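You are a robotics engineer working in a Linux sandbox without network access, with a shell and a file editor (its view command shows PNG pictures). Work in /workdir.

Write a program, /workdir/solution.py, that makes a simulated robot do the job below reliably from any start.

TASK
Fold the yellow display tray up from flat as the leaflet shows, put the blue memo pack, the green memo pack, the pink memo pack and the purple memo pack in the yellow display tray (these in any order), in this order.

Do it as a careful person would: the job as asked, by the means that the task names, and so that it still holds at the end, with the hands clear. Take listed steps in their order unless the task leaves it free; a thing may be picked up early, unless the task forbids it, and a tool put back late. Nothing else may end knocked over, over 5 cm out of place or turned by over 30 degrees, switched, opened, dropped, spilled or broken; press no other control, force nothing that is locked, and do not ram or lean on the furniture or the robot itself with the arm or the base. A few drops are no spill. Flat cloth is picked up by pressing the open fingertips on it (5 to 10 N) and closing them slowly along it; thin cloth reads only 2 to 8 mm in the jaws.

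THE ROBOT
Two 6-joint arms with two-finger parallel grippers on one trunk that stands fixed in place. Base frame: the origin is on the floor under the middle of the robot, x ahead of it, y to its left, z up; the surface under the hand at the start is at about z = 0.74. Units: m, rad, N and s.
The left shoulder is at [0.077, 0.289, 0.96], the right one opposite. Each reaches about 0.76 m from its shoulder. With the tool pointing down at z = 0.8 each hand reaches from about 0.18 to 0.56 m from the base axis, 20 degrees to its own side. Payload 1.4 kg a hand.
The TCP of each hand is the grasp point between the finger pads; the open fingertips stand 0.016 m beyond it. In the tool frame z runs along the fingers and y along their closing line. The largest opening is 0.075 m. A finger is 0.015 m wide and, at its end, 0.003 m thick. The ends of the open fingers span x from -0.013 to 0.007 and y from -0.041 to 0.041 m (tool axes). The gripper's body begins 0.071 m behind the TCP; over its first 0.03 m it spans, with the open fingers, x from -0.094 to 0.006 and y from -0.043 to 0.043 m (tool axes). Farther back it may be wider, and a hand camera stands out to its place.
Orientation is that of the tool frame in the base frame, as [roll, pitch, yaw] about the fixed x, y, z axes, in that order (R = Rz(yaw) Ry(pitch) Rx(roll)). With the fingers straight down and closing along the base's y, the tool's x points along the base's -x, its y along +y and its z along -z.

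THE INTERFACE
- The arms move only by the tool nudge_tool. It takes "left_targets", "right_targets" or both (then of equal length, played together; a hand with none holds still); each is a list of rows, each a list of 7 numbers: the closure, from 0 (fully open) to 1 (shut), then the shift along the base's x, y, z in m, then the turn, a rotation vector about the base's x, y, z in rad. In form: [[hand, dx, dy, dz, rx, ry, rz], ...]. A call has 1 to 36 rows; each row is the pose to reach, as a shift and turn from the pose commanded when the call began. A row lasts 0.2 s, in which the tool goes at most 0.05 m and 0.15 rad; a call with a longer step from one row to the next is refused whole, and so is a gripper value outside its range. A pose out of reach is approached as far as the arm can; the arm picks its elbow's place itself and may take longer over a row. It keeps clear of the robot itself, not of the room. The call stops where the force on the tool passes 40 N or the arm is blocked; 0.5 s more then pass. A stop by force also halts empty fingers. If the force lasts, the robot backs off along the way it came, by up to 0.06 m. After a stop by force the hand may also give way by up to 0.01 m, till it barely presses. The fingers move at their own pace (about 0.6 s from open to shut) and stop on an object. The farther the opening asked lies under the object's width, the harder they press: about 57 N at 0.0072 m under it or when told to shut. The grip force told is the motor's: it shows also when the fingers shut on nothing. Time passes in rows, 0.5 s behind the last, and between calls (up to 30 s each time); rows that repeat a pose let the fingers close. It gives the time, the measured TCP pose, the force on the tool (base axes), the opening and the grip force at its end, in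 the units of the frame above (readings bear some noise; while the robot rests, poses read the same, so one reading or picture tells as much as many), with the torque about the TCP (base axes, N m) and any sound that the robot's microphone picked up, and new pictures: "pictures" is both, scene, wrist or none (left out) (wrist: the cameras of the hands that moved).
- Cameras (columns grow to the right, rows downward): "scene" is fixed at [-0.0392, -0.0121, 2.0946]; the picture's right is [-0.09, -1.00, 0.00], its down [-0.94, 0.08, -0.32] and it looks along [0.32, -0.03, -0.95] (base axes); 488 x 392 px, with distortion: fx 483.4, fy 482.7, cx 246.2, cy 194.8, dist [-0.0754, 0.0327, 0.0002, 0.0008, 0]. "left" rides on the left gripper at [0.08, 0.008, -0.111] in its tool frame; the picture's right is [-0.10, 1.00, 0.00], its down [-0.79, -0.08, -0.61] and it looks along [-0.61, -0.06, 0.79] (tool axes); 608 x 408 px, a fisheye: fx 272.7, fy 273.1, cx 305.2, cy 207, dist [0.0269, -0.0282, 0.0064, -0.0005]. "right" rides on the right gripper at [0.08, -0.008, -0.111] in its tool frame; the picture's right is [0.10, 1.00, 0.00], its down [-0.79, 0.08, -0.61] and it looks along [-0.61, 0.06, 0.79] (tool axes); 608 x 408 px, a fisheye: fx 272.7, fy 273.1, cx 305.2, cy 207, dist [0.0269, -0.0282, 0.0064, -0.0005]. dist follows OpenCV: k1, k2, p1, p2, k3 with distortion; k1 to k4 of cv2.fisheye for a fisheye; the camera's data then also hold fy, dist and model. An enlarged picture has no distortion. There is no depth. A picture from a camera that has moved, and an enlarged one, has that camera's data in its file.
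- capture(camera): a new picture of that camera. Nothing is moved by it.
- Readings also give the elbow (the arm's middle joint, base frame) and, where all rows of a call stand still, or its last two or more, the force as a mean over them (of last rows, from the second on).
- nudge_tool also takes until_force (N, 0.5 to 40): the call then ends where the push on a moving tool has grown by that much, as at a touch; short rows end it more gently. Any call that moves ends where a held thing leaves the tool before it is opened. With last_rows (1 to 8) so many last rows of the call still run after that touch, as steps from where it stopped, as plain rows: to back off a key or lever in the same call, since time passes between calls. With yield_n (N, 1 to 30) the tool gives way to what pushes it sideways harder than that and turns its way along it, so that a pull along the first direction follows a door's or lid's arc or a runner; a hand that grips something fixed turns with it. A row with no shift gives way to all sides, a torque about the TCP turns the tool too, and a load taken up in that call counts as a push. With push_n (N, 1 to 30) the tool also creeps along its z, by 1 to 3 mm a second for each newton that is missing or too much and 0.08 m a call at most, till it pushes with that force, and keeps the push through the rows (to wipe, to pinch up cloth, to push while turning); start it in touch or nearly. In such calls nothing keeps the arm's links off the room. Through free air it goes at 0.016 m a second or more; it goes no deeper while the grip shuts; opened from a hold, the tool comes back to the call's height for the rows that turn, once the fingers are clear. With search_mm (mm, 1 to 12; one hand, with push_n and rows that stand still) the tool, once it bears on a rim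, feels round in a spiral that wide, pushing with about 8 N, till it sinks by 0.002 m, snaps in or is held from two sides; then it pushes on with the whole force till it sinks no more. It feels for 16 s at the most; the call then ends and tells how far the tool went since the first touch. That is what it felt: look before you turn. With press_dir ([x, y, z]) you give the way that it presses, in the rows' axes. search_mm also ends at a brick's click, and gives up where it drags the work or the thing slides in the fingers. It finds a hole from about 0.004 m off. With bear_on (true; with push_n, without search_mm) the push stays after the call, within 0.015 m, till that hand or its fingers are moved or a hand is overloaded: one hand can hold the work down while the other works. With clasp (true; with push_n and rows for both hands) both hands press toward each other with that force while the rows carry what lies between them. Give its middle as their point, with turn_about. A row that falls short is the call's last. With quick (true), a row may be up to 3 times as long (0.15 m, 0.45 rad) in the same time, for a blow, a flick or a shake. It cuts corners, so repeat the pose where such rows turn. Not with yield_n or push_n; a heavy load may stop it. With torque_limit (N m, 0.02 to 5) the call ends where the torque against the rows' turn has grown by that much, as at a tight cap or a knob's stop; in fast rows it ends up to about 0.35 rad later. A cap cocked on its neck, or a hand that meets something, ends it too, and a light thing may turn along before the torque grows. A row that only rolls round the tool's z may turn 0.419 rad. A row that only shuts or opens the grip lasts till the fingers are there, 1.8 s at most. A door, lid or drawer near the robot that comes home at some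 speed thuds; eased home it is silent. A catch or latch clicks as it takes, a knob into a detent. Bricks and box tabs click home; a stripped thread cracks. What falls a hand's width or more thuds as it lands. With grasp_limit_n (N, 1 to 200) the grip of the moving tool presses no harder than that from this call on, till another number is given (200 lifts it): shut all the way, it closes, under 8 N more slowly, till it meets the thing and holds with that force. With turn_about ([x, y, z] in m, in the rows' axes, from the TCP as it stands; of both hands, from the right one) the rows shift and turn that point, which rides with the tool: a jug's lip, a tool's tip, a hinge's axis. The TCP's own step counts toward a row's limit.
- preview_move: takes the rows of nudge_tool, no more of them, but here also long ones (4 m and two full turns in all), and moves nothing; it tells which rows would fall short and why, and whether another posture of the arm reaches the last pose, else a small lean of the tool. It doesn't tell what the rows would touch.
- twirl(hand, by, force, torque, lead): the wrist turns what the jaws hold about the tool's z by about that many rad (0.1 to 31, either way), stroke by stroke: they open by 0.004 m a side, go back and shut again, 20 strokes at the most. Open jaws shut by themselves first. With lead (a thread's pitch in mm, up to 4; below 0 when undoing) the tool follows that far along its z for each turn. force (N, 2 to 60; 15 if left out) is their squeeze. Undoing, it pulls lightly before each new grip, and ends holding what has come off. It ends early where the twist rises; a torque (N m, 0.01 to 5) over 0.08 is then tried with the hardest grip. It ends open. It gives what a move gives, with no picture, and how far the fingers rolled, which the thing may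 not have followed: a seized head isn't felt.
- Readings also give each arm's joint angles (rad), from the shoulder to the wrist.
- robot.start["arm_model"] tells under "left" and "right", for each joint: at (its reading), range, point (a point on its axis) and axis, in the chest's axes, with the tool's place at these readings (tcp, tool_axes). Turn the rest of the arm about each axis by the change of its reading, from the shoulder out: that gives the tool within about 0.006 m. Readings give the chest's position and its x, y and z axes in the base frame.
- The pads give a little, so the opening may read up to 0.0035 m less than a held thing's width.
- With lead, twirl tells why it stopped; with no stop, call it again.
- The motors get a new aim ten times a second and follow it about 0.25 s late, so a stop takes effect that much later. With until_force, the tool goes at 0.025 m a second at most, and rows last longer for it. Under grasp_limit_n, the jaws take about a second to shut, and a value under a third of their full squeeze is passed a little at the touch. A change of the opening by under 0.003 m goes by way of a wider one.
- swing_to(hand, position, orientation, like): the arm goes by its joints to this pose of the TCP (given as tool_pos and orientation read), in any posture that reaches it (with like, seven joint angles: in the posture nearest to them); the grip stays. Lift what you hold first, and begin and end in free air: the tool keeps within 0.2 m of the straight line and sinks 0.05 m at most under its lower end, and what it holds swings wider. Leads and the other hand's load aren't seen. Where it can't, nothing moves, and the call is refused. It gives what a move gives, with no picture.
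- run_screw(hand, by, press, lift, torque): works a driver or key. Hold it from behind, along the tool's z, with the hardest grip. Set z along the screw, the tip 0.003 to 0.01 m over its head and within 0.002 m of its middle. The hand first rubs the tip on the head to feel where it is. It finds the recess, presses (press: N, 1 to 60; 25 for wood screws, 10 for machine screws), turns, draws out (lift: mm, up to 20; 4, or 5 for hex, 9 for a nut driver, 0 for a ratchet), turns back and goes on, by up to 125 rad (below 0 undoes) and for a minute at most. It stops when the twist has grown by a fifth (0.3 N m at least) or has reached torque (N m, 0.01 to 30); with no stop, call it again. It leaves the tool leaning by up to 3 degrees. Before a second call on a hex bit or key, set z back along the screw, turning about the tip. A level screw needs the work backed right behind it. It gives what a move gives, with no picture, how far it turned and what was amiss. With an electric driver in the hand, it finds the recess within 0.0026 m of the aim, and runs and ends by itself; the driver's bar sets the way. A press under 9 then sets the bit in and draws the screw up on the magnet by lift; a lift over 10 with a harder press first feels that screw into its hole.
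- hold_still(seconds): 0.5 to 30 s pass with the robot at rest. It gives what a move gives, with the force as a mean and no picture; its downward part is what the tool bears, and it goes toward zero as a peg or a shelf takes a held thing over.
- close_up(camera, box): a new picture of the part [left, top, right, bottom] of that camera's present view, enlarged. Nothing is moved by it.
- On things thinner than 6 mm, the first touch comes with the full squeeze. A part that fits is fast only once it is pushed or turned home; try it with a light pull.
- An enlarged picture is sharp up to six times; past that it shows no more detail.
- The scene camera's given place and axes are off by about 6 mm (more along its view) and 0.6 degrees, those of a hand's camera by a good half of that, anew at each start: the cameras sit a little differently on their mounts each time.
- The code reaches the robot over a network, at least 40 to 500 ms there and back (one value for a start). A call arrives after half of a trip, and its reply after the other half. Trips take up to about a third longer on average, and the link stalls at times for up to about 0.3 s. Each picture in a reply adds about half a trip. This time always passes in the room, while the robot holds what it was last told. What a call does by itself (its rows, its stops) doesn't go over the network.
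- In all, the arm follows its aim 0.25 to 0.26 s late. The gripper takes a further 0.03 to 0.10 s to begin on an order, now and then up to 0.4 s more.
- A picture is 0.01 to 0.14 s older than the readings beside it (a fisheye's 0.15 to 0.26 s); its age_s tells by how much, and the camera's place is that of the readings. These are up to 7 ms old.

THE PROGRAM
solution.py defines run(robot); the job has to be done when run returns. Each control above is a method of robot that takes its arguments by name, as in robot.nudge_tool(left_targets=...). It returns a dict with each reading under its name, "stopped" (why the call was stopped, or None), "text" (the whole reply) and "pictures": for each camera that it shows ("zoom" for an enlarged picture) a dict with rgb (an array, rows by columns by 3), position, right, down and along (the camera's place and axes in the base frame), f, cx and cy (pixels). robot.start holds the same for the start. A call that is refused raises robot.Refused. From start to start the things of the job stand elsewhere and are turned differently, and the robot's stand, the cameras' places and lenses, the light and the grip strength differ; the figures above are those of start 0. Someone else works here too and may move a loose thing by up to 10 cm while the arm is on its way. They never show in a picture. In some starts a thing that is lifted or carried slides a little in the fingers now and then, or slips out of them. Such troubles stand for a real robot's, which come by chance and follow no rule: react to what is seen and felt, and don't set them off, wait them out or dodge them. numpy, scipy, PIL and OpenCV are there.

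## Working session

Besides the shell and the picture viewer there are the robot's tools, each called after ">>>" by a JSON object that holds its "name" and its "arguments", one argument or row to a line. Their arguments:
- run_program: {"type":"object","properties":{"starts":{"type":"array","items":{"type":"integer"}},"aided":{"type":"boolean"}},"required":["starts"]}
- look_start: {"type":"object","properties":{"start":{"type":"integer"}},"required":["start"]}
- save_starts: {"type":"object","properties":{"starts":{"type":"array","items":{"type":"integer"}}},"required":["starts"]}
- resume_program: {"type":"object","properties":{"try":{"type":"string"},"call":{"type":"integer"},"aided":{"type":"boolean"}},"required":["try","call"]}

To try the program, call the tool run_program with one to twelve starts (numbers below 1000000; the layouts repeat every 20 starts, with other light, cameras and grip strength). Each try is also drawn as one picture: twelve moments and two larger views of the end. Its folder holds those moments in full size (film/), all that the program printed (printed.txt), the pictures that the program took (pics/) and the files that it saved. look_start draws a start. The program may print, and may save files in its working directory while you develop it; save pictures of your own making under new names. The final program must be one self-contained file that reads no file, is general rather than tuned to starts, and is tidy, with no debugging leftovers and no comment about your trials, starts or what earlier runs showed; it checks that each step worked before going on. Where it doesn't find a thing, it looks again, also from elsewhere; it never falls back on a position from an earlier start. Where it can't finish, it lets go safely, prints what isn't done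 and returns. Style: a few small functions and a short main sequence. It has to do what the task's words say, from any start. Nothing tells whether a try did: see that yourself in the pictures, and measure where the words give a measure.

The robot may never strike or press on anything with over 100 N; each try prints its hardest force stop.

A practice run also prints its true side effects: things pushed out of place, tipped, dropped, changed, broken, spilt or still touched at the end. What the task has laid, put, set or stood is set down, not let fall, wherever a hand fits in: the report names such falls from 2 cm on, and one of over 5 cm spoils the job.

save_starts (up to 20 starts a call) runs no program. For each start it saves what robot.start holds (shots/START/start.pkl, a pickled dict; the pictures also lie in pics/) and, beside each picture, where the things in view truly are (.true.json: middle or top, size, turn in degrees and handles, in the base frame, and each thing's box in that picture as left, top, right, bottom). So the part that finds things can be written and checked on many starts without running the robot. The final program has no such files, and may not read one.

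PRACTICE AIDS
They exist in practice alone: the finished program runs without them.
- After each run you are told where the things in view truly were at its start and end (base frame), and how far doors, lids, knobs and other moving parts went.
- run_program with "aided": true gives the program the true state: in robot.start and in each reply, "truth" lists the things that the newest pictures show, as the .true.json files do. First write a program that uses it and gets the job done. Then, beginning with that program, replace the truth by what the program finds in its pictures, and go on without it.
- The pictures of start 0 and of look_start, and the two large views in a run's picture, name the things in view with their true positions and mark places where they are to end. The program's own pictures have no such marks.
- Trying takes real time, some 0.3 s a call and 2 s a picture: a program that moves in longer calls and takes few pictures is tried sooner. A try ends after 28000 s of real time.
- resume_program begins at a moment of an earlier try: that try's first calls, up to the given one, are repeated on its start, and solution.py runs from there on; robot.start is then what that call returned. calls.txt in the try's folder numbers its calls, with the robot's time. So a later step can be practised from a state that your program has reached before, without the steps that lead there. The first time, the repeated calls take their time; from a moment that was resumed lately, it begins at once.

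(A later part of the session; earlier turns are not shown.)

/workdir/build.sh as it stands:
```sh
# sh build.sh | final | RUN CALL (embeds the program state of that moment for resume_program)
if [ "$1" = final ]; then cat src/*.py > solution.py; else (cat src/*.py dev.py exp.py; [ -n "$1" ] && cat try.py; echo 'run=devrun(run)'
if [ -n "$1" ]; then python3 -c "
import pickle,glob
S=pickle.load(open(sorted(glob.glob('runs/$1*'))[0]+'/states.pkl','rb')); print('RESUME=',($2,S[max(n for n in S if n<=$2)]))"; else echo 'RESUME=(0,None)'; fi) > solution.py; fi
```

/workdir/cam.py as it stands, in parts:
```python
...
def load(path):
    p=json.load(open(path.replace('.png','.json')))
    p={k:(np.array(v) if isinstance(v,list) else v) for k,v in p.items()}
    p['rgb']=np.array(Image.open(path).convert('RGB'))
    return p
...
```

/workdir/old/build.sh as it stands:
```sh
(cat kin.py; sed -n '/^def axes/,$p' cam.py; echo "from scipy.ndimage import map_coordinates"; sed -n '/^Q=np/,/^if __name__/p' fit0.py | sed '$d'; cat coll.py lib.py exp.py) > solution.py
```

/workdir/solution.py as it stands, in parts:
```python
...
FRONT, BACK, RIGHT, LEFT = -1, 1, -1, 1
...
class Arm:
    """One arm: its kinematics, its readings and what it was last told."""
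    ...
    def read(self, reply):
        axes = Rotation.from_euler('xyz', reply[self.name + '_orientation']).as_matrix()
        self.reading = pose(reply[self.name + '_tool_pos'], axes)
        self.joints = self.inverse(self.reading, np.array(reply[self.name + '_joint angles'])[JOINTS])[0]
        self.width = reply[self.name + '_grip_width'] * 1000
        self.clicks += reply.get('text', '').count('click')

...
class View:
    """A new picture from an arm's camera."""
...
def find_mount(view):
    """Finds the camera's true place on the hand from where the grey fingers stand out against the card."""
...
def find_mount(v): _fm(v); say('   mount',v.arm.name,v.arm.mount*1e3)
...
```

```bash
cd /workdir && sh build.sh final && python3 -m py_compile solution.py && wc -l solution.py && awk 'length>120{print FILENAME": "FNR}' solution.py; grep -n "truth\|open(\|print(\|pickle" solution.py; python3 - <<'E'
import ast,re
s=open('solution.py').read(); t=ast.parse(s)
names=set()
for n in ast.walk(t):
    if isinstance(n,(ast.FunctionDef,ast.ClassDef)): names.add(n.name)
    elif isinstance(n,ast.Name) and isinstance(n.ctx,ast.Store): names.add(n.id)
    elif isinstance(n,ast.alias): names.add(n.asname or n.name)
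print([n for n in names if len(re.findall(r'\b'+n+r'\b',s))<2])
E
cat src/5_fold.py; grep -n "def find_mount" -A20 solution.py
```

```text
1152 solution.py
1152:        print('Not done, nor what comes after it:', trouble)
['run']
# ---------------------------------------------------------------- folding

def look(arm, tray):
    """Makes sure that the tray is where it was, and finds the hand's true place over it."""
    view = View(arm)
    tray.fit([view])
    expect(tray.shows_in(view), 'the tray is not where it was')


def overhead(arms, shift=0):
    """Views down on the tray, by one hand from the front and by the other from the back."""
    posts = {LEFT: ((315, -170, 170), 60), RIGHT: ((455, -170, 165), 105)}
    move({arm: [above(arm.key), arm.at(on_table(0, shift, 0), *posts[arm.side], (-5, -5))] for arm in arms})
    return [View(arm) for arm in arms]


def survey(arms, tray):
    """Finds how the tray lies and how far it is folded."""
    for arm in arms:
        arm.offset = arm.overhead_offset
    tray.find(overhead(arms), SHAPES)


def above(key, height=130):
    """The key above another one, at this height at least and clear of the robot's trunk."""
    x, y, z = key.frame[:3, 3]
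    return Key(pose([max(x, 0.23), y, max(z, TABLE + height / 1000)], key.frame[:3, :3]), key.opening, np.zeros(3))


def tips(arm, tray):
    """Where the fingertips are on the tray."""
    return tray.local(apply(arm.frame(), mm(0, 0, TIP)))


def work(arm, keys, step, squeeze=None):
    """Moves a hand while the other one, which holds the tray down, pushes against it."""
    hold = arm.other.hold or arm.other.key
    braces = [hold._replace(force=hold.force - key.force.clip(-9, 9) * [0.8, 0.8, key.force[2] > 0]) for key in keys]
    move({arm: keys, arm.other: braces}, step, squeeze)


def let_go(arms):
    """Puts a held pack back, eases off, opens the fingers and lifts the hands, last the one that holds the tray."""
    for arm in arms:
        off_the_robot = pose(mm(12 if arm.frame()[0, 3] < 0.25 else 0, 0, 0))
        arm.key = Key(off_the_robot @ arm.frame(), arm.commanded.opening, np.zeros(3))
    for arm in sorted(arms, key=lambda arm: bool(arm.hold)):
        source, arm.source, arm.hold = arm.source, None, None
        if source and arm.width > 45:
            move({arm: [above(arm.key), above(source), source._replace(force=-4 * UP)]}, 12)
        opened = Key(arm.key.frame, min(2 * arm.width + 18, WIDEST), np.zeros(3))
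        work(arm, [arm.key] * 2 + [opened] * 3 + [above(opened, 100)], 12, 200)


def slide_blank(arms, tray):
    """Presses on both ends of the blank and slides it to its home, pulling harder where a hand lags."""
    def key(arm, place, height, press=0):
        u = np.clip(360 - 1000 * apply(tray.frame(), mm(0, arm.side * 192, 0))[0], -70, 60)
        return arm.at(on_table(*place), (u, -192, height), 60, (-10, -8), 0, (0, 0, -press))

    def pulling(arm, keys):
        lag = (keys[-1].frame - arm.frame())[:3, 3] * [1, 1, 0]
        return [k._replace(force=arm.key.force + unit(lag) * min(4, 300 * np.linalg.norm(lag))) for k in keys]

    move({arm: [key(arm, tray.place, 40)] for arm in arms})
    for arm in arms:
        look(arm, tray)
    move({arm: [key(arm, tray.place, 3), key(arm, tray.place, 3, 10)] for arm in arms}, 8)
    for places in (np.linspace(tray.place, tray.home, 5), [tray.home], [tray.home]):
        move({arm: pulling(arm, [key(arm, place, 3) for place in places]) for arm in arms}, 8)
    tray.place = tray.home


def hold_floor(arm, tray):
    """Presses the tray's floor on the table."""
    def key(height, press=0):
        return arm.at(tray.frame(), (0, -45, height), 0, (0, -33), 0, (0, 0, -press))

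    move({arm: [key(110), key(40)]})
    look(arm, tray)
    move({arm: [key(3), key(3, 20)]}, 10)
    arm.key = arm.hold = arm.key._replace(frame=arm.frame())


def lift_wall(arm, tray, wall):
    """Pinches a flat ear across its width and turns it, and the wall with it, off the table."""
    def key(angle, height=0, opening=58, press=0):
        frame = tray.frame() @ about(PANELS['wall', wall].hinge, PANELS['wall', wall].axis * np.radians(angle))
        return arm.at(frame, (wall * 123.5, -185, height), 90, (0, -5), opening, (0, 0, -press))

    top = 50 if wall == FRONT else 60
    move({arm: [key(0, 100), key(0, 35)]})
    look(arm, tray)
    move({arm: [key(0, 12)]}, 10)
    look(arm, tray)
    move({arm: [key(0, 1), key(0, -2, press=7)]}, 5)
    level = max(-2, tips(arm, tray)[2] - 4)
    move({arm: [key(0, level, opening, 7) for opening in np.arange(54.5, 30, -3.5)]}, 5, 30)
    expect(33 < grip(arm, 0, 30) < 41, 'the ear is not between the fingers')
    move({arm: [key(angle, opening=0) for angle in np.linspace(0, top, 10)]}, 8)
    expect(arm.width > 30, 'the ear slipped')
    grip(arm, 50)
    move({arm: [key(top - 5, 15, 50), key(20, 50, 50)]}, 12)
    tray.angles['wall', wall] = 0.55 * (top - 12)


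def crank(arm, key, angle, stop, push, most):
    """Takes the hand along an arc, key(angle, push), a little at a time, pushing harder where it lags."""
    angles = np.arange(angle - 10, stop + 10)
    arc = np.array([key(a, 0).frame[:3, 3] for a in angles])
    for _ in range(20):
        before, aim = angle, min(angle + 14, stop + 6)
        work(arm, [key(aim, push)], 8)
        angle = angles[np.linalg.norm(arc - arm.frame()[:3, 3], axis=1).argmin()]
        if angle >= stop or push == most and angle < before + 4:
            break
        push = np.clip(push + 0.12 * (aim - angle), 0, most)
    return angle


def bend_wall(arm, tray, wall):
    """Pushes a lifted wall as far over as it goes, since its crease springs back."""
    def key(u, z, push=(0, 0)):
        force = (wall * push[0], 0, push[1])
        return arm.at(tray.frame(), (wall * u, -40, z), 90, (wall * 2, -28), WIDEST, force, -wall)

    def on_edge(angle, push):
        (cos, sin), preload = cos_sin(angle), np.interp(angle, [25, 55, 90], [min(push, 3), -1, 0])
        overlap = np.interp(angle, [45, 80], [14, 9]) * np.array(cos_sin(max(88, angle)))
        u, z = (WALL_HINGE + 48.5 * cos, 2 + 48.5 * sin) - overlap
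        return key(u, z, (-push * sin - preload * cos, push * cos - preload * sin))

    move({arm: [key(156, 75), key(156, 40)]}, 15)
    look(arm, tray)
    start = tray.angles['wall', wall]
    work(arm, [key(154, 7), on_edge(start, 0), on_edge(start, 3)], 7)
    angle = crank(arm, on_edge, start, 132, 6, 10)
    if angle > 125:
        work(arm, [on_edge(150, 16 if start < 60 else 22)] * 8 + [on_edge(150, 0), on_edge(125, 0)], 10)
        tray.angles.update({('ear', wall, end): -12 for end in (RIGHT, LEFT)})
    work(arm, [on_edge(95, 0), key(115, 60), key(115, 100)], 10)
    tray.angles['wall', wall] = 85 if angle > 125 else 56


def hold_wall(arm, tray, wall, lean=0):
    """Grips a wall, upright or leaning out, sets the tray at its home by it and holds it down."""
    def key(u, height, opening, frame=None, press=0):
        frame = tray.frame() if frame is None else frame
        return arm.at(frame, (wall * (u + lean / 4), -62, height), 90, (wall * lean, -24), opening, (0, 0, -press))

    def middle():
        return WALL_HINGE + 33 * cos_sin(tray.angles['wall', wall])[0]

    move({arm: [key(middle(), 100, 50), key(middle(), 60, 50)]})
    look(arm, tray)
    move({arm: [key(middle(), 14, 50), key(middle(), 14, 20), key(WALL_HINGE, 17, 0)]}, 6, 200)
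    expect(grip(arm, 0) > 0.5, 'the wall is not between the fingers')
    move({arm: [key(WALL_HINGE, 18, 0, on_table(*tray.home)), key(WALL_HINGE, 17, 0, on_table(*tray.home), 10)]}, 8)
    arm.hold = arm.key
    tray.place = tray.home + (arm.frame() - arm.key.frame)[:3, 3] * [1, 1, 0]
    tray.angles['wall', wall] = 88 - lean


def fold_ear(arm, tray, wall):
    """Sweeps an ear round its upright hinge and far over."""
    def key(angle, height=24, push=0):
        cos, sin = cos_sin(angle)
        place = (wall * (WALL_HINGE - 55 * sin + 7 * cos), -EAR_HINGE - 55 * cos - 7 * sin, height)
        yaw, force = np.clip(wall * (90 - angle), -55, 90), (-wall * push * cos, push * sin, 0)
        lean = np.interp(angle, [-50, -15], [15, 0]), np.interp(angle, [90, 150], [-8, -22])
        return arm.at(tray.frame(), place, yaw, lean if wall == FRONT else (0, -8), 0, force)

    start = tray.angles['ear', wall, arm.side] - 22
    move({arm: [key(start, 100), key(start, 70)]})
    look(arm, tray)
    move({arm: [key(angle) for angle in np.linspace(start, 150, 12)] + [key(152, push=2)] * 5}, 12)
    move({arm: [key(125), key(110, 100)]}, 15)
    tray.angles['ear', wall, arm.side] = 82


def raise_flap(arm, tray, wall):
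    """Gets a finger under an end flap, while the other hand tips the tray by its wall, and bends the flap up."""
    def key(radius, angle=0, height=0, push=0):
        cos, sin = cos_sin(angle)
        place = (wall * 50, -END_HINGE - radius * cos, radius * sin + height)
        return arm.at(tray.frame(), place, 0, (0, angle / 4 - 42), 40, (0, push * sin, push * cos), -1)

    helper = arm.other
    tipped = Key(pose(UP * 0.03) @ helper.hold.frame, 0, np.zeros(3))
    move({arm: [key(118, height=110), key(118, height=35)]})
    look(arm, tray)
    move({arm: [key(118, height=7)], helper: [tipped]}, 8)
    move({arm: [key(90, height=7), key(88, 14)]}, 6)
    work(arm, [key(max(88, 83 + angle / 9), angle, push=1 + angle / 40) for angle in range(20, 101, 10)], 8)
    work(arm, [key(92, angle) for angle in (80, 60, 40)] + [key(125, 35), key(125, 35, 50)], 12)
    tray.angles['outer', arm.side] = 48


def at_end(arm, tray, inward, z, opening, push=(0, 0), lean=0, pad=0):
    """The key for the middle of an end wall, with the fingers closing across it."""
    return arm.at(tray.frame(), (0, inward - END_HINGE, z), 0, (0, -lean), opening, (0, *push), pad)


def roll_flap(arm, tray):
    """Pushes a raised flap upright and rolls it over the ears with one fingertip, while the other one backs it."""
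    def on_face(angle, push=1, back=0, height=0):
        outer = np.interp(angle, [start, start + 105 - bent[0]], [bent[0], 90])
        top = min(angle - max(bent[2], min(angle - outer, 26) / 2), outer + 98)
        out, z = np.array(cos_sin(np.array([outer, top, angle, angle - 90]))) @ [48, 7, 34, 1.5]
        opening, lean = np.interp(angle, [160, 190, 230], [62, 54, 40]), np.interp(angle, [140, 230], [25, 0])
        cos, sin = cos_sin(min(angle, 180))
        return at_end(arm, tray, -out - back, z + 1.5 + height, opening, (3 * push * sin, 4 * push * cos), lean, 1)

    bent = [tray.angles[part, arm.side] for part in FLAP]
    start, arm.clicks = sum(bent), 0
    move({arm: [above(on_face(start, 0, 25), 140), on_face(start, 0, 25)]}, 15)
    work(arm, [on_face(angle) for angle in np.linspace(start, 225, 14)], 6)
    work(arm, [at_end(arm, tray, 14, 20, 32, (0, -5)), at_end(arm, tray, 10, 16, 24, (0, -4))], 4)
    expect(arm.width < 30, 'the flap did not roll over')


def lock_flap(arm, tray):
    """Squeezes the rolled flap, rocks it in a loose grip till its tabs drop in their slots, and presses them home."""
    def key(inward, z, opening, press=0, lean=0):
        return at_end(arm, tray, inward, z, opening, (0, -press), lean)

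    work(arm, [key(12, 10, 29, 5)] * 4 + [key(4, 9, 0, -2)] * 4, 5, 200)
    expect(5 < arm.width < 12, 'the inner wall did not close')
    tray.angles.update({(part, arm.side): 90 for part in FLAP})
    middle = END_HINGE - abs(tips(arm, tray)[1])
    work(arm, [key(middle, 8, 0, 4, lean) for lean in (0, 0, 0, 0, -2, -4, -6, -6, -4, -2, 0)], 5, 1)
    work(arm, [key(middle, 12, 18), key(middle, 20, 36), key(middle, 66, 36), key(middle, 66, 6)], 8, 200)
    for count, inward in enumerate(middle + np.array([1, -1.5, 4, 7, -4, 10]), 1):
        move({arm: [above(arm.key, 78), key(inward, 62, 6), key(inward, 40, 6)]}, 6)
        if tips(arm, tray)[2] > 44.5:
            move({arm: [key(inward, 50, 6, 35)] * 4}, 6)
        if arm.clicks and count >= 4:
            break
    expect(arm.clicks, 'the tabs did not click')
    tray.locked.add(arm.side)


321:def find_mount(view):
322-    """Finds the camera's true place on the hand from where the grey fingers stand out against the card."""
323-    def contrast(mount, gap=1.5):
324-        pixels = view.pixels(edges - mount, arm.camera)
325-        outward = gap * unit(pixels[:, :, -1:] - pixels[:, :, :1])[..., ::-1] * (1, -1)
326-        red, _, blue = view.colours(np.array([pixels + outward, pixels - outward]))
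327-        outside, inside = np.sqrt(np.abs(red - blue) + 20)
328-        return np.mean(outside - inside)
329-
330-    arm = view.arm
331-    edge = np.linspace(FINGER_OUTLINE[:-1], FINGER_OUTLINE[1:], 9, axis=1)[:, 1:-1] + mm(0, arm.width / 2, 0)
332-    edges = np.array([edge * (1, -1, 1), edge[:, ::-1]])
333-    guesses = sorted(np.mgrid[-20:21:4, -12:13:3, -24:25:4].reshape(3, -1).T / 1000, key=lambda at: -contrast(at, 4))
334-    mount = max((climb(contrast, guess, mm(2, 2, 2)) for guess in guesses[:8]), key=contrast)
335-    expect(contrast(mount) > 1.5, 'the fingers do not show against it')
336-    arm.mount = mount
337-
338-
339-# ---------------------------------------------------------------- the tray
340-
341-THICK = 3
```

```bash
cd /workdir && cat > tm6.py <<'E'
exec(open('tm0.py').read())
def expect(c,t): ST['ok']=c
for d in sorted(glob.glob('runs/074*')):
    st,V=pickle.load(open(d+'/views.pkl','rb')); st=dict(st,pictures={c:json.load(open(f'{d}/pics/000_{c}.json')) for c in('left','right')}); out=[]
    for name in('left','right'):
        a=Arm(types.SimpleNamespace(start=st),LEFT if name=='left' else RIGHT); a.width=75
        w=[w for w in V if 'pick_pack' in w['who'] and w['name']==name][0]
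        for rgb in (cv2.imdecode(w['png'],1), np.array(Image.open(f'{d}/pics/000_{name}.png').convert('RGB'))):
            v=View.__new__(View); v.arm=a; v.lens=w['lens']; v.rgb=rgb.astype(np.float32); find_mount(v); out.append((round(float(np.linalg.norm(a.mount-w['mount'])*1e3),1),bool(ST['ok'])))
    print(d,out)
E
timeout 300 python3 tm6.py; sh build.sh final; cp solution.py old/solution075.py
```

```text
runs/074_start200 [(0.6, True), (0.1, True), (1.0, True), (1.3, True)]
runs/074_start201 [(1.1, True), (0.8, True), (0.4, True), (0.4, True)]
runs/074_start203 [(0.9, False), (1.0, True), (0.5, True), (1.7, True)]
runs/074_start204 [(0.8, True), (0.5, True), (0.2, True), (0.9, True)]
runs/074_start206 [(0.5, True), (2.0, True), (1.3, True), (1.8, True)]
runs/074_start213 [(0.5, False), (0.6, True), (0.6, True), (1.1, True)]
runs/074_start214 [(0.5, False), (0.4, True), (0.3, True), (0.7, True)]
runs/074_start216 [(0.5, True), (0.2, True), (0.1, True), (1.2, True)]
```

>>> {"name": "run_program", "arguments": {
  "starts": [300,301,302,303,304,305,306,307,308,309]
}}

```text
start 300: the program ran to its end; ended at 1089 s after 399 calls; force stops 2, the hardest at 40 N; side effects: none; picture: runs/075_start300/film.png
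truly, at the start (base frame, m): yellow display tray middle [0.369, -0.019, 0.741], turned -70.0 degrees; blue memo pack middle [0.377, 0.279, 0.754], turned 156.0 degrees; yellow display tray inside top [0.373, -0.017, 0.743], turned -70.0 degrees; green memo pack middle [0.497, 0.324, 0.754], turned -128.0 degrees; pink memo pack middle [0.265, -0.342, 0.754], turned 105.0 degrees; purple memo pack middle [0.366, -0.422, 0.754], turned -167.0 degrees; yellow display tray right front ear middle [0.31, -0.211, 0.741], turned to 0.0 degrees (shut 90.0, open 0.0); yellow display tray left wall top middle [0.311, 0.141, 0.741], turned to 0.0 degrees (shut 90.0, open 0.0); yellow display tray left back ear middle [0.428, 0.173, 0.741], turned to 0.0 degrees (shut 90.0, open 0.0); yellow display tray left inner wall middle [0.301, 0.166, 0.741], turned to 0.0 degrees (shut 90.0, open 0.0); yellow display tray left outer wall middle [0.32, 0.115, 0.741], turned to 0.0 degrees (shut 90.0, open 0.0); yellow display tray right outer wall middle [0.418, -0.152, 0.741], turned to 0.0 degrees (shut 90.0, open 0.0); yellow display tray right wall top middle [0.428, -0.178, 0.741], turned to 0.0 degrees (shut 90.0, open 0.0); yellow display tray right inner wall middle [0.437, -0.203, 0.741], turned to 0.0 degrees (shut 90.0, open 0.0); yellow display tray front wall middle [0.253, -0.061, 0.741], turned to 0.0 degrees (shut 90.0, open 0.0); yellow display tray left front ear middle [0.2, 0.089, 0.741], turned to 0.0 degrees (shut 90.0, open 0.0)
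truly, at the end (base frame, m): yellow display tray middle [0.351, 0.0, 0.741], turned -91.0 degrees; blue memo pack middle [0.392, 0.058, 0.757], turned -1.0 degrees; yellow display tray inside top [0.355, 0.0, 0.743], turned -91.0 degrees; green memo pack middle [0.309, 0.056, 0.757], turned 180.0 degrees; pink memo pack middle [0.304, -0.052, 0.757], turned 178.0 degrees; purple memo pack middle [0.387, -0.055, 0.757], turned -1.0 degrees; yellow display tray left wall top middle [0.353, 0.115, 0.789], turned to 93.7 degrees (shut 90.0, open 0.0); yellow display tray left back ear middle [0.407, 0.114, 0.765], turned to 89.7 degrees (shut 90.0, open 0.0); yellow display tray left outer wall middle [0.353, 0.118, 0.766], turned to 89.4 degrees (shut 90.0, open 0.0); yellow display tray right wall top middle [0.349, -0.115, 0.789], turned to 94.8 degrees (shut 90.0, open 0.0); yellow display tray left inner wall middle [0.353, 0.111, 0.765], turned to 85.4 degrees (shut 90.0, open 0.0); yellow display tray left front ear middle [0.297, 0.116, 0.767], turned to 89.7 degrees (shut 90.0, open 0.0); yellow display tray right outer wall middle [0.349, -0.119, 0.766], turned to 89.4 degrees (shut 90.0, open 0.0); yellow display tray right back ear middle [0.403, -0.116, 0.765], turned to 89.7 degrees (shut 90.0, open 0.0); yellow display tray right inner wall middle [0.349, -0.112, 0.765], turned to 84.3 degrees (shut 90.0, open 0.0); yellow display tray right front ear middle [0.293, -0.114, 0.767], turned to 89.7 degrees (shut 90.0, open 0.0)
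truly, parts that move: yellow display tray right front ear turns from 90 (shut) to 0 (open) degrees: 0 at the start, -8.6 to 143.7 on the way, 89.7 at the end; yellow display tray left wall top turns from 90 (shut) to 0 (open) degrees: 0 at the start, -0.2 to 99.9 on the way, 93.7 at the end; yellow display tray left back ear turns from 90 (shut) to 0 (open) degrees: 0 at the start, 0 to 155 on the way, 89.7 at the end; yellow display tray left inner wall turns from 90 (shut) to 0 (open) degrees: 0 at the start, 0 to 110.4 on the way, 85.4 at the end; yellow display tray left outer wall turns from 90 (shut) to 0 (open) degrees: 0 at the start, 0 to 90.6 on the way, 89.4 at the end; yellow display tray right outer wall turns from 90 (shut) to 0 (open) degrees: 0 at the start, 0 to 91.5 on the way, 89.4 at the end; yellow display tray right wall top turns from 90 (shut) to 0 (open) degrees: 0 at the start, -0.7 to 99.9 on the way, 94.8 at the end; yellow display tray right inner wall turns from 90 (shut) to 0 (open) degrees: 0 at the start, 0 to 108.8 on the way, 84.3 at the end

start 301: the program ran to its end; ended at 961 s after 349 calls; force stops 0; side effects: none; picture: runs/075_start301/film.png
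truly, at the start (base frame, m): yellow display tray middle [0.358, -0.041, 0.741], turned -86.0 degrees; blue memo pack middle [0.297, 0.305, 0.754], turned 113.0 degrees; yellow display tray inside top [0.362, -0.04, 0.743], turned -86.0 degrees; green memo pack middle [0.547, 0.327, 0.754], turned 66.0 degrees; pink memo pack middle [0.316, -0.339, 0.754], turned 38.0 degrees; purple memo pack middle [0.487, -0.34, 0.754], turned -24.0 degrees; yellow display tray left outer wall middle [0.347, 0.101, 0.741], turned to 0.0 degrees (shut 90.0, open 0.0); yellow display tray left wall top middle [0.345, 0.129, 0.741], turned to 0.0 degrees (shut 90.0, open 0.0); yellow display tray left inner wall middle [0.343, 0.155, 0.741], turned to 0.0 degrees (shut 90.0, open 0.0); yellow display tray left front ear middle [0.224, 0.109, 0.741], turned to 0.0 degrees (shut 90.0, open 0.0); yellow display tray left back ear middle [0.467, 0.128, 0.741], turned to 0.0 degrees (shut 90.0, open 0.0); yellow display tray right front ear middle [0.249, -0.21, 0.741], turned to 0.0 degrees (shut 90.0, open 0.0); yellow display tray right outer wall middle [0.369, -0.183, 0.741], turned to 0.0 degrees (shut 90.0, open 0.0); yellow display tray right wall top middle [0.371, -0.21, 0.741], turned to 0.0 degrees (shut 90.0, open 0.0); yellow display tray front wall middle [0.235, -0.05, 0.741], turned to 0.0 degrees (shut 90.0, open 0.0); yellow display tray right inner wall middle [0.373, -0.237, 0.741], turned to 0.0 degrees (shut 90.0, open 0.0)
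truly, at the end (base frame, m): yellow display tray middle [0.355, 0.008, 0.741], turned -90.0 degrees; blue memo pack middle [0.393, 0.059, 0.757], turned 0.0 degrees; yellow display tray inside top [0.359, 0.008, 0.743], turned -90.0 degrees; green memo pack middle [0.314, 0.066, 0.757], turned 1.0 degrees; pink memo pack middle [0.389, -0.048, 0.757], turned 180.0 degrees; purple memo pack middle [0.309, -0.047, 0.757], turned 0.0 degrees; yellow display tray left wall top middle [0.355, 0.123, 0.789], turned to 94.7 degrees (shut 90.0, open 0.0); yellow display tray left outer wall middle [0.355, 0.126, 0.766], turned to 89.4 degrees (shut 90.0, open 0.0); yellow display tray left back ear middle [0.41, 0.123, 0.766], turned to 89.7 degrees (shut 90.0, open 0.0); yellow display tray right wall top middle [0.354, -0.107, 0.789], turned to 94.0 degrees (shut 90.0, open 0.0); yellow display tray left inner wall middle [0.355, 0.119, 0.765], turned to 84.4 degrees (shut 90.0, open 0.0); yellow display tray left front ear middle [0.3, 0.123, 0.767], turned to 89.7 degrees (shut 90.0, open 0.0); yellow display tray right outer wall middle [0.354, -0.111, 0.766], turned to 89.4 degrees (shut 90.0, open 0.0); yellow display tray right back ear middle [0.408, -0.108, 0.766], turned to 89.7 degrees (shut 90.0, open 0.0); yellow display tray right inner wall middle [0.354, -0.104, 0.765], turned to 85.1 degrees (shut 90.0, open 0.0); yellow display tray right front ear middle [0.298, -0.107, 0.767], turned to 89.7 degrees (shut 90.0, open 0.0)
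truly, parts that move: yellow display tray left outer wall turns from 90 (shut) to 0 (open) degrees: 0 at the start, 0 to 91.2 on the way, 89.4 at the end; yellow display tray left wall top turns from 90 (shut) to 0 (open) degrees: 0 at the start, -0.2 to 99.6 on the way, 94.7 at the end; yellow display tray left inner wall turns from 90 (shut) to 0 (open) degrees: 0 at the start, 0 to 109.9 on the way, 84.4 at the end; yellow display tray left front ear turns from 90 (shut) to 0 (open) degrees: 0 at the start, -8.6 to 141.5 on the way, 89.7 at the end; yellow display tray left back ear turns from 90 (shut) to 0 (open) degrees: 0 at the start, 0 to 156.9 on the way, 89.7 at the end; yellow display tray right front ear turns from 90 (shut) to 0 (open) degrees: 0 at the start, -8.6 to 145.6 on the way, 89.7 at the end; yellow display tray right outer wall turns from 90 (shut) to 0 (open) degrees: 0 at the start, -0.1 to 91.8 on the way, 89.4 at the end; yellow display tray right wall top turns from 90 (shut) to 0 (open) degrees: 0 at the start, -0.4 to 99.9 on the way, 94 at the end

start 302: the program ran to its end; ended at 933 s after 362 calls; force stops 0; side effects: none; picture: runs/075_start302/film.png
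truly, at the start (base frame, m): yellow display tray middle [0.411, -0.002, 0.741], turned -99.0 degrees; blue memo pack middle [0.431, 0.383, 0.754], turned 82.0 degrees; yellow display tray inside top [0.415, -0.003, 0.743], turned -99.0 degrees; green memo pack middle [0.429, 0.301, 0.754], turned -98.0 degrees; pink memo pack middle [0.424, -0.312, 0.754], turned -162.0 degrees; purple memo pack middle [0.709, -0.197, 0.754], turned -114.0 degrees; yellow display tray right front ear middle [0.265, -0.14, 0.741], turned to 0.0 degrees (shut 90.0, open 0.0); yellow display tray right outer wall middle [0.388, -0.142, 0.741], turned to 0.0 degrees (shut 90.0, open 0.0); yellow display tray right wall top middle [0.383, -0.169, 0.741], turned to 0.0 degrees (shut 90.0, open 0.0); yellow display tray left front ear middle [0.317, 0.176, 0.741], turned to 0.0 degrees (shut 90.0, open 0.0); yellow display tray right inner wall middle [0.379, -0.196, 0.741], turned to 0.0 degrees (shut 90.0, open 0.0); yellow display tray front wall middle [0.289, 0.018, 0.741], turned to 0.0 degrees (shut 90.0, open 0.0); yellow display tray left outer wall middle [0.434, 0.139, 0.741], turned to 0.0 degrees (shut 90.0, open 0.0); yellow display tray left wall top middle [0.438, 0.166, 0.741], turned to 0.0 degrees (shut 90.0, open 0.0); yellow display tray left inner wall middle [0.443, 0.192, 0.741], turned to 0.0 degrees (shut 90.0, open 0.0); yellow display tray right back ear middle [0.505, -0.179, 0.741], turned to 0.0 degrees (shut 90.0, open 0.0)
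truly, at the end (base frame, m): yellow display tray middle [0.375, 0.003, 0.741], turned -88.0 degrees; blue memo pack middle [0.414, 0.06, 0.757], turned 2.0 degrees; yellow display tray inside top [0.379, 0.003, 0.743], turned -88.0 degrees; green memo pack middle [0.334, 0.054, 0.757], turned -177.0 degrees; pink memo pack middle [0.418, -0.048, 0.757], turned 3.0 degrees; purple memo pack middle [0.334, -0.054, 0.757], turned 2.0 degrees; yellow display tray left wall top middle [0.371, 0.118, 0.789], turned to 94.7 degrees (shut 90.0, open 0.0); yellow display tray right wall top middle [0.38, -0.112, 0.79], turned to 88.5 degrees (shut 90.0, open 0.0); yellow display tray left outer wall middle [0.371, 0.121, 0.766], turned to 89.4 degrees (shut 90.0, open 0.0); yellow display tray left back ear middle [0.426, 0.12, 0.766], turned to 89.7 degrees (shut 90.0, open 0.0); yellow display tray right outer wall middle [0.38, -0.116, 0.766], turned to 89.4 degrees (shut 90.0, open 0.0); yellow display tray left inner wall middle [0.371, 0.114, 0.765], turned to 84.4 degrees (shut 90.0, open 0.0); yellow display tray right back ear middle [0.434, -0.11, 0.766], turned to 89.7 degrees (shut 90.0, open 0.0); yellow display tray right inner wall middle [0.38, -0.109, 0.766], turned to 90.7 degrees (shut 90.0, open 0.0); yellow display tray left front ear middle [0.315, 0.116, 0.767], turned to 89.7 degrees (shut 90.0, open 0.0); yellow display tray right front ear middle [0.324, -0.114, 0.767], turned to 89.7 degrees (shut 90.0, open 0.0)
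truly, parts that move: yellow display tray right front ear turns from 90 (shut) to 0 (open) degrees: 0 at the start, -8.9 to 143.1 on the way, 89.7 at the end; yellow display tray right outer wall turns from 90 (shut) to 0 (open) degrees: 0 at the start, -1.3 to 91 on the way, 89.4 at the end; yellow display tray right wall top turns from 90 (shut) to 0 (open) degrees: 0 at the start, -0.3 to 99.9 on the way, 88.5 at the end; yellow display tray left front ear turns from 90 (shut) to 0 (open) degrees: 0 at the start, -8.9 to 147.9 on the way, 89.7 at the end; yellow display tray right inner wall turns from 90 (shut) to 0 (open) degrees: 0 at the start, 0 to 109.5 on the way, 90.7 at the end; yellow display tray front wall turns from 90 (shut) to 0 (open) degrees: 0 at the start, 0 to 135.2 on the way, 86.1 at the end; yellow display tray left outer wall turns from 90 (shut) to 0 (open) degrees: 0 at the start, 0 to 91.2 on the way, 89.4 at the end; yellow display tray left wall top turns from 90 (shut) to 0 (open) degrees: 0 at the start, -0.3 to 99.1 on the way, 94.7 at the end

start 303: the program ran to its end; ended at 935 s after 367 calls; force stops 0; side effects: none; picture: runs/075_start303/film.png
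truly, at the start (base frame, m): yellow display tray middle [0.361, -0.109, 0.741], turned -77.0 degrees; blue memo pack middle [0.441, 0.338, 0.754], turned 69.0 degrees; yellow display tray inside top [0.365, -0.108, 0.743], turned -77.0 degrees; green memo pack middle [0.562, 0.212, 0.754], turned -101.0 degrees; pink memo pack middle [0.33, -0.443, 0.754], turned 32.0 degrees; purple memo pack middle [0.624, -0.407, 0.754], turned 26.0 degrees; yellow display tray right front ear middle [0.278, -0.292, 0.741], turned to 0.0 degrees (shut 90.0, open 0.0); yellow display tray right outer wall middle [0.393, -0.248, 0.741], turned to 0.0 degrees (shut 90.0, open 0.0); yellow display tray right wall top middle [0.399, -0.275, 0.741], turned to 0.0 degrees (shut 90.0, open 0.0); yellow display tray right inner wall middle [0.405, -0.301, 0.741], turned to 0.0 degrees (shut 90.0, open 0.0); yellow display tray front wall middle [0.241, -0.136, 0.741], turned to 0.0 degrees (shut 90.0, open 0.0); yellow display tray right back ear middle [0.515, -0.238, 0.741], turned to 0.0 degrees (shut 90.0, open 0.0); yellow display tray back wall middle [0.482, -0.082, 0.741], turned to 0.0 degrees (shut 90.0, open 0.0); yellow display tray left outer wall middle [0.33, 0.03, 0.741], turned to 0.0 degrees (shut 90.0, open 0.0); yellow display tray left front ear middle [0.207, 0.02, 0.741], turned to 0.0 degrees (shut 90.0, open 0.0); yellow display tray left wall top middle [0.324, 0.057, 0.741], turned to 0.0 degrees (shut 90.0, open 0.0)
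truly, at the end (base frame, m): yellow display tray middle [0.365, 0.01, 0.741], turned -91.0 degrees; blue memo pack middle [0.406, 0.061, 0.757], turned -2.0 degrees; yellow display tray inside top [0.369, 0.01, 0.743], turned -91.0 degrees; green memo pack middle [0.329, 0.066, 0.757], turned 178.0 degrees; pink memo pack middle [0.403, -0.046, 0.757], turned 178.0 degrees; purple memo pack middle [0.323, -0.047, 0.757], turned 180.0 degrees; yellow display tray left wall top middle [0.368, 0.125, 0.79], turned to 90.3 degrees (shut 90.0, open 0.0); yellow display tray right wall top middle [0.362, -0.105, 0.789], turned to 94.8 degrees (shut 90.0, open 0.0); yellow display tray left outer wall middle [0.368, 0.129, 0.766], turned to 89.4 degrees (shut 90.0, open 0.0); yellow display tray left back ear middle [0.423, 0.124, 0.765], turned to 89.7 degrees (shut 90.0, open 0.0); yellow display tray left inner wall middle [0.368, 0.122, 0.766], turned to 88.9 degrees (shut 90.0, open 0.0); yellow display tray right back ear middle [0.417, -0.106, 0.765], turned to 89.7 degrees (shut 90.0, open 0.0); yellow display tray right outer wall middle [0.362, -0.108, 0.766], turned to 89.4 degrees (shut 90.0, open 0.0); yellow display tray left front ear middle [0.313, 0.127, 0.767], turned to 89.7 degrees (shut 90.0, open 0.0); yellow display tray right inner wall middle [0.363, -0.101, 0.765], turned to 84.3 degrees (shut 90.0, open 0.0); yellow display tray right front ear middle [0.307, -0.103, 0.767], turned to 89.7 degrees (shut 90.0, open 0.0)
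truly, parts that move: yellow display tray right front ear turns from 90 (shut) to 0 (open) degrees: 0 at the start, -5.8 to 149.3 on the way, 89.7 at the end; yellow display tray right outer wall turns from 90 (shut) to 0 (open) degrees: 0 at the start, -0.6 to 91.1 on the way, 89.4 at the end; yellow display tray right wall top turns from 90 (shut) to 0 (open) degrees: 0 at the start, -0.3 to 99 on the way, 94.8 at the end; yellow display tray right inner wall turns from 90 (shut) to 0 (open) degrees: 0 at the start, 0 to 109.4 on the way, 84.3 at the end; yellow display tray front wall turns from 90 (shut) to 0 (open) degrees: 0 at the start, 0 to 134.1 on the way, 86.1 at the end; yellow display tray right back ear turns from 90 (shut) to 0 (open) degrees: 0 at the start, -0.7 to 151 on the way, 89.7 at the end; yellow display tray back wall turns from 90 (shut) to 0 (open) degrees: 0 at the start, 0 to 95 on the way, 88.5 at the end; yellow display tray left outer wall turns from 90 (shut) to 0 (open) degrees: 0 at the start, 0 to 90.9 on the way, 89.4 at the end

start 304: the program ran to its end; ended at 912 s after 364 calls; force stops 1, the hardest at 40 N; side effects: none; picture: runs/075_start304/film.png
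truly, at the start (base frame, m): yellow display tray middle [0.376, -0.073, 0.741], turned -107.0 degrees; blue memo pack middle [0.28, 0.207, 0.754], turned -105.0 degrees; yellow display tray inside top [0.379, -0.074, 0.743], turned -107.0 degrees; green memo pack middle [0.465, 0.228, 0.754], turned -39.0 degrees; pink memo pack middle [0.328, -0.466, 0.754], turned -138.0 degrees; purple memo pack middle [0.49, -0.456, 0.754], turned 49.0 degrees; yellow display tray right wall top middle [0.325, -0.235, 0.741], turned to 0.0 degrees (shut 90.0, open 0.0); yellow display tray right inner wall middle [0.317, -0.261, 0.741], turned to 0.0 degrees (shut 90.0, open 0.0); yellow display tray right outer wall middle [0.333, -0.209, 0.741], turned to 0.0 degrees (shut 90.0, open 0.0); yellow display tray left front ear middle [0.307, 0.116, 0.741], turned to 0.0 degrees (shut 90.0, open 0.0); yellow display tray right front ear middle [0.212, -0.19, 0.741], turned to 0.0 degrees (shut 90.0, open 0.0); yellow display tray front wall middle [0.258, -0.036, 0.741], turned to 0.0 degrees (shut 90.0, open 0.0); yellow display tray right back ear middle [0.445, -0.262, 0.741], turned to 0.0 degrees (shut 90.0, open 0.0); yellow display tray left outer wall middle [0.418, 0.063, 0.741], turned to 0.0 degrees (shut 90.0, open 0.0); yellow display tray left wall top middle [0.426, 0.089, 0.741], turned to 0.0 degrees (shut 90.0, open 0.0); yellow display tray left inner wall middle [0.434, 0.115, 0.741], turned to 0.0 degrees (shut 90.0, open 0.0)
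truly, at the end (base frame, m): yellow display tray middle [0.371, 0.005, 0.741], turned -87.0 degrees; blue memo pack middle [0.412, 0.057, 0.757], turned -178.0 degrees; yellow display tray inside top [0.375, 0.005, 0.743], turned -87.0 degrees; green memo pack middle [0.329, 0.059, 0.757], turned -177.0 degrees; pink memo pack middle [0.334, -0.049, 0.757], turned 3.0 degrees; purple memo pack middle [0.414, -0.051, 0.757], turned -177.0 degrees; yellow display tray left wall top middle [0.366, 0.12, 0.789], turned to 94.6 degrees (shut 90.0, open 0.0); yellow display tray right wall top middle [0.377, -0.11, 0.79], turned to 88.5 degrees (shut 90.0, open 0.0); yellow display tray left back ear middle [0.42, 0.123, 0.765], turned to 89.7 degrees (shut 90.0, open 0.0); yellow display tray left outer wall middle [0.365, 0.123, 0.766], turned to 89.4 degrees (shut 90.0, open 0.0); yellow display tray left inner wall middle [0.366, 0.116, 0.765], turned to 84.5 degrees (shut 90.0, open 0.0); yellow display tray right outer wall middle [0.377, -0.114, 0.766], turned to 89.4 degrees (shut 90.0, open 0.0); yellow display tray right back ear middle [0.432, -0.107, 0.765], turned to 89.7 degrees (shut 90.0, open 0.0); yellow display tray right inner wall middle [0.377, -0.106, 0.766], turned to 90.7 degrees (shut 90.0, open 0.0); yellow display tray left front ear middle [0.31, 0.117, 0.767], turned to 89.7 degrees (shut 90.0, open 0.0); yellow display tray right front ear middle [0.321, -0.113, 0.767], turned to 89.7 degrees (shut 90.0, open 0.0)
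truly, parts that move: yellow display tray right wall top turns from 90 (shut) to 0 (open) degrees: 0 at the start, -0.3 to 98.9 on the way, 88.5 at the end; yellow display tray right inner wall turns from 90 (shut) to 0 (open) degrees: 0 at the start, 0 to 109.9 on the way, 90.7 at the end; yellow display tray right outer wall turns from 90 (shut) to 0 (open) degrees: 0 at the start, -2.4 to 91.1 on the way, 89.4 at the end; yellow display tray left front ear turns from 90 (shut) to 0 (open) degrees: 0 at the start, -4.8 to 153.8 on the way, 89.7 at the end; yellow display tray right front ear turns from 90 (shut) to 0 (open) degrees: 0 at the start, -4.8 to 140.6 on the way, 89.7 at the end; yellow display tray front wall turns from 90 (shut) to 0 (open) degrees: 0 at the start, 0 to 134.3 on the way, 86 at the end; yellow display tray right back ear turns from 90 (shut) to 0 (open) degrees: 0 at the start, -2.2 to 157.2 on the way, 89.7 at the end; yellow display tray left outer wall turns from 90 (shut) to 0 (open) degrees: 0 at the start, 0 to 91.1 on the way, 89.4 at the end

start 305: the program ran to its end; ended at 977 s after 362 calls; force stops 1, the hardest at 40 N; side effects: none; picture: runs/075_start305/film.png
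truly, at the start (base frame, m): yellow display tray middle [0.338, -0.1, 0.741], turned 80.0 degrees; blue memo pack middle [0.252, 0.253, 0.754], turned -101.0 degrees; yellow display tray inside top [0.334, -0.1, 0.743], turned 80.0 degrees; green memo pack middle [0.432, 0.32, 0.754], turned -21.0 degrees; pink memo pack middle [0.258, -0.434, 0.754], turned -56.0 degrees; purple memo pack middle [0.451, -0.444, 0.754], turned 73.0 degrees; yellow display tray left outer wall middle [0.313, -0.241, 0.741], turned to 0.0 degrees (shut 90.0, open 0.0); yellow display tray left wall top middle [0.308, -0.268, 0.741], turned to 0.0 degrees (shut 90.0, open 0.0); yellow display tray left inner wall middle [0.303, -0.294, 0.741], turned to 0.0 degrees (shut 90.0, open 0.0); yellow display tray left front ear middle [0.43, -0.279, 0.741], turned to 0.0 degrees (shut 90.0, open 0.0); yellow display tray right back ear middle [0.247, 0.078, 0.741], turned to 0.0 degrees (shut 90.0, open 0.0); yellow display tray left back ear middle [0.19, -0.236, 0.741], turned to 0.0 degrees (shut 90.0, open 0.0); yellow display tray right wall top middle [0.368, 0.067, 0.741], turned to 0.0 degrees (shut 90.0, open 0.0); yellow display tray right outer wall middle [0.364, 0.04, 0.741], turned to 0.0 degrees (shut 90.0, open 0.0); yellow display tray right inner wall middle [0.373, 0.093, 0.741], turned to 0.0 degrees (shut 90.0, open 0.0); yellow display tray front wall middle [0.459, -0.122, 0.741], turned to 0.0 degrees (shut 90.0, open 0.0)
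truly, at the end (base frame, m): yellow display tray middle [0.364, 0.001, 0.741], turned 89.0 degrees; blue memo pack middle [0.406, 0.055, 0.757], turned 179.0 degrees; yellow display tray inside top [0.36, 0.001, 0.743], turned 89.0 degrees; green memo pack middle [0.324, 0.058, 0.757], turned 179.0 degrees; pink memo pack middle [0.32, -0.048, 0.757], turned 0.0 degrees; purple memo pack middle [0.402, -0.051, 0.757], turned 179.0 degrees; yellow display tray right wall top middle [0.366, 0.116, 0.789], turned to 94.4 degrees (shut 90.0, open 0.0); yellow display tray left wall top middle [0.361, -0.114, 0.789], turned to 94.2 degrees (shut 90.0, open 0.0); yellow display tray right outer wall middle [0.366, 0.12, 0.766], turned to 89.4 degrees (shut 90.0, open 0.0); yellow display tray right front ear middle [0.42, 0.115, 0.765], turned to 89.7 degrees (shut 90.0, open 0.0); yellow display tray right inner wall middle [0.366, 0.112, 0.765], turned to 84.7 degrees (shut 90.0, open 0.0); yellow display tray left outer wall middle [0.361, -0.117, 0.766], turned to 89.4 degrees (shut 90.0, open 0.0); yellow display tray left front ear middle [0.416, -0.115, 0.765], turned to 89.7 degrees (shut 90.0, open 0.0); yellow display tray left inner wall middle [0.361, -0.11, 0.765], turned to 84.9 degrees (shut 90.0, open 0.0); yellow display tray right back ear middle [0.31, 0.117, 0.767], turned to 89.7 degrees (shut 90.0, open 0.0); yellow display tray left back ear middle [0.306, -0.113, 0.767], turned to 89.7 degrees (shut 90.0, open 0.0)
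truly, parts that move: yellow display tray left outer wall turns from 90 (shut) to 0 (open) degrees: 0 at the start, -2.5 to 91.6 on the way, 89.4 at the end; yellow display tray left wall top turns from 90 (shut) to 0 (open) degrees: 0 at the start, -0.4 to 99.9 on the way, 94.2 at the end; yellow display tray left inner wall turns from 90 (shut) to 0 (open) degrees: 0 at the start, 0 to 106.9 on the way, 84.9 at the end; yellow display tray left front ear turns from 90 (shut) to 0 (open) degrees: 0 at the start, -2.3 to 153.9 on the way, 89.7 at the end; yellow display tray right back ear turns from 90 (shut) to 0 (open) degrees: 0 at the start, -7.2 to 145.6 on the way, 89.7 at the end; yellow display tray left back ear turns from 90 (shut) to 0 (open) degrees: 0 at the start, -7.2 to 150.4 on the way, 89.7 at the end; yellow display tray right wall top turns from 90 (shut) to 0 (open) degrees: 0 at the start, -0.1 to 99.8 on the way, 94.4 at the end; yellow display tray right outer wall turns from 90 (shut) to 0 (open) degrees: 0 at the start, 0 to 90.9 on the way, 89.4 at the end

start 306: the program ran to its end; ended at 1064 s after 431 calls; force stops 4, the hardest at 40 N; side effects: none; picture: runs/075_start306/film.png
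truly, at the start (base frame, m): yellow display tray middle [0.412, -0.182, 0.741], turned 113.0 degrees; blue memo pack middle [0.422, 0.198, 0.754], turned 139.0 degrees; yellow display tray inside top [0.408, -0.184, 0.743], turned 113.0 degrees; green memo pack middle [0.627, 0.207, 0.754], turned -144.0 degrees; pink memo pack middle [0.508, -0.473, 0.754], turned 4.0 degrees; purple memo pack middle [0.695, -0.434, 0.754], turned 37.0 degrees; yellow display tray right inner wall middle [0.334, -0.002, 0.741], turned to 0.0 degrees (shut 90.0, open 0.0); yellow display tray right wall top middle [0.344, -0.026, 0.741], turned to 0.0 degrees (shut 90.0, open 0.0); yellow display tray right outer wall middle [0.355, -0.052, 0.741], turned to 0.0 degrees (shut 90.0, open 0.0); yellow display tray right back ear middle [0.237, -0.084, 0.741], turned to 0.0 degrees (shut 90.0, open 0.0); yellow display tray right front ear middle [0.46, 0.013, 0.741], turned to 0.0 degrees (shut 90.0, open 0.0); yellow display tray back wall middle [0.299, -0.231, 0.741], turned to 0.0 degrees (shut 90.0, open 0.0); yellow display tray left back ear middle [0.364, -0.377, 0.741], turned to 0.0 degrees (shut 90.0, open 0.0); yellow display tray left outer wall middle [0.468, -0.313, 0.741], turned to 0.0 degrees (shut 90.0, open 0.0); yellow display tray left wall top middle [0.479, -0.338, 0.741], turned to 0.0 degrees (shut 90.0, open 0.0); yellow display tray left inner wall middle [0.49, -0.363, 0.741], turned to 0.0 degrees (shut 90.0, open 0.0)
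truly, at the end (base frame, m): yellow display tray middle [0.376, 0.008, 0.741], turned 89.0 degrees; blue memo pack middle [0.419, 0.065, 0.757], turned -1.0 degrees; yellow display tray inside top [0.372, 0.008, 0.743], turned 89.0 degrees; green memo pack middle [0.334, 0.066, 0.757], turned 179.0 degrees; pink memo pack middle [0.438, -0.46, 0.754], turned 3.0 degrees; purple memo pack middle [0.695, -0.434, 0.754], turned 37.0 degrees; yellow display tray right wall top middle [0.377, 0.123, 0.79], turned to 84.3 degrees (shut 90.0, open 0.0); yellow display tray right outer wall middle [0.377, 0.127, 0.766], turned to 89.4 degrees (shut 90.0, open 0.0); yellow display tray right inner wall middle [0.377, 0.119, 0.767], turned to 94.8 degrees (shut 90.0, open 0.0); yellow display tray right back ear middle [0.322, 0.124, 0.767], turned to 89.7 degrees (shut 90.0, open 0.0); yellow display tray left wall top middle [0.374, -0.107, 0.79], turned to 80.5 degrees (shut 90.0, open 0.0); yellow display tray left outer wall middle [0.374, -0.11, 0.766], turned to 89.5 degrees (shut 90.0, open 0.0); yellow display tray left inner wall middle [0.374, -0.103, 0.767], turned to 98.5 degrees (shut 90.0, open 0.0); yellow display tray front wall middle [0.475, 0.007, 0.766], turned to 89.5 degrees (shut 90.0, open 0.0); desk calendar middle [0.855, -0.63, 0.805], turned -98.0 degrees; yellow display tray back wall middle [0.275, 0.009, 0.766], turned to 86.1 degrees (shut 90.0, open 0.0)
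truly, parts that move: yellow display tray right inner wall turns from 90 (shut) to 0 (open) degrees: 0 at the start, 0 to 108.2 on the way, 94.8 at the end; yellow display tray right wall top turns from 90 (shut) to 0 (open) degrees: 0 at the start, -0.2 to 99 on the way, 84.3 at the end; yellow display tray right outer wall turns from 90 (shut) to 0 (open) degrees: 0 at the start, -0.1 to 91.6 on the way, 89.4 at the end; yellow display tray right back ear turns from 90 (shut) to 0 (open) degrees: 0 at the start, -10 to 152.2 on the way, 89.7 at the end; yellow display tray right front ear turns from 90 (shut) to 0 (open) degrees: 0 at the start, -0.1 to 142.1 on the way, 89.7 at the end; yellow display tray back wall turns from 90 (shut) to 0 (open) degrees: 0 at the start, 0 to 135.5 on the way, 86.1 at the end; yellow display tray left back ear turns from 90 (shut) to 0 (open) degrees: 0 at the start, -10 to 158.2 on the way, 89.7 at the end; yellow display tray left outer wall turns from 90 (shut) to 0 (open) degrees: 0 at the start, -0.7 to 92.8 on the way, 89.5 at the end
Not done, nor what comes after it: put the packs in the tray (a pose is out of reach)

start 307: the program ran to its end; ended at 975 s after 362 calls; force stops 1, the hardest at 40 N; side effects: none; picture: runs/075_start307/film.png
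truly, at the start (base frame, m): yellow display tray middle [0.352, 0.023, 0.741], turned -86.0 degrees; blue memo pack middle [0.238, 0.399, 0.754], turned -57.0 degrees; yellow display tray inside top [0.356, 0.023, 0.743], turned -86.0 degrees; green memo pack middle [0.457, 0.378, 0.754], turned 33.0 degrees; pink memo pack middle [0.393, -0.23, 0.754], turned -83.0 degrees; purple memo pack middle [0.536, -0.302, 0.754], turned -16.0 degrees; yellow display tray left wall top middle [0.339, 0.192, 0.741], turned to 0.0 degrees (shut 90.0, open 0.0); yellow display tray left outer wall middle [0.341, 0.165, 0.741], turned to 0.0 degrees (shut 90.0, open 0.0); yellow display tray left inner wall middle [0.337, 0.219, 0.741], turned to 0.0 degrees (shut 90.0, open 0.0); yellow display tray right outer wall middle [0.362, -0.119, 0.741], turned to 0.0 degrees (shut 90.0, open 0.0); yellow display tray right wall top middle [0.364, -0.146, 0.741], turned to 0.0 degrees (shut 90.0, open 0.0); yellow display tray right inner wall middle [0.366, -0.173, 0.741], turned to 0.0 degrees (shut 90.0, open 0.0); yellow display tray right front ear middle [0.242, -0.145, 0.741], turned to 0.0 degrees (shut 90.0, open 0.0); yellow display tray left back ear middle [0.462, 0.191, 0.741], turned to 0.0 degrees (shut 90.0, open 0.0); yellow display tray left front ear middle [0.219, 0.173, 0.741], turned to 0.0 degrees (shut 90.0, open 0.0); yellow display tray front wall middle [0.229, 0.014, 0.741], turned to 0.0 degrees (shut 90.0, open 0.0)
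truly, at the end (base frame, m): yellow display tray middle [0.36, 0.008, 0.741], turned -90.0 degrees; blue memo pack middle [0.32, 0.065, 0.757], turned 179.0 degrees; yellow display tray inside top [0.364, 0.008, 0.743], turned -90.0 degrees; green memo pack middle [0.4, 0.061, 0.757], turned 0.0 degrees; pink memo pack middle [0.4, -0.047, 0.757], turned 1.0 degrees; purple memo pack middle [0.321, -0.046, 0.757], turned -1.0 degrees; yellow display tray left wall top middle [0.359, 0.123, 0.789], turned to 94.7 degrees (shut 90.0, open 0.0); yellow display tray right wall top middle [0.36, -0.107, 0.789], turned to 94.9 degrees (shut 90.0, open 0.0); yellow display tray left back ear middle [0.414, 0.123, 0.765], turned to 89.7 degrees (shut 90.0, open 0.0); yellow display tray left outer wall middle [0.359, 0.126, 0.766], turned to 89.4 degrees (shut 90.0, open 0.0); yellow display tray left inner wall middle [0.359, 0.119, 0.765], turned to 84.4 degrees (shut 90.0, open 0.0); yellow display tray right outer wall middle [0.36, -0.111, 0.766], turned to 89.4 degrees (shut 90.0, open 0.0); yellow display tray right back ear middle [0.414, -0.107, 0.765], turned to 89.7 degrees (shut 90.0, open 0.0); yellow display tray left front ear middle [0.303, 0.123, 0.767], turned to 89.7 degrees (shut 90.0, open 0.0); yellow display tray right inner wall middle [0.36, -0.104, 0.765], turned to 84.3 degrees (shut 90.0, open 0.0); yellow display tray right front ear middle [0.304, -0.107, 0.767], turned to 89.7 degrees (shut 90.0, open 0.0)
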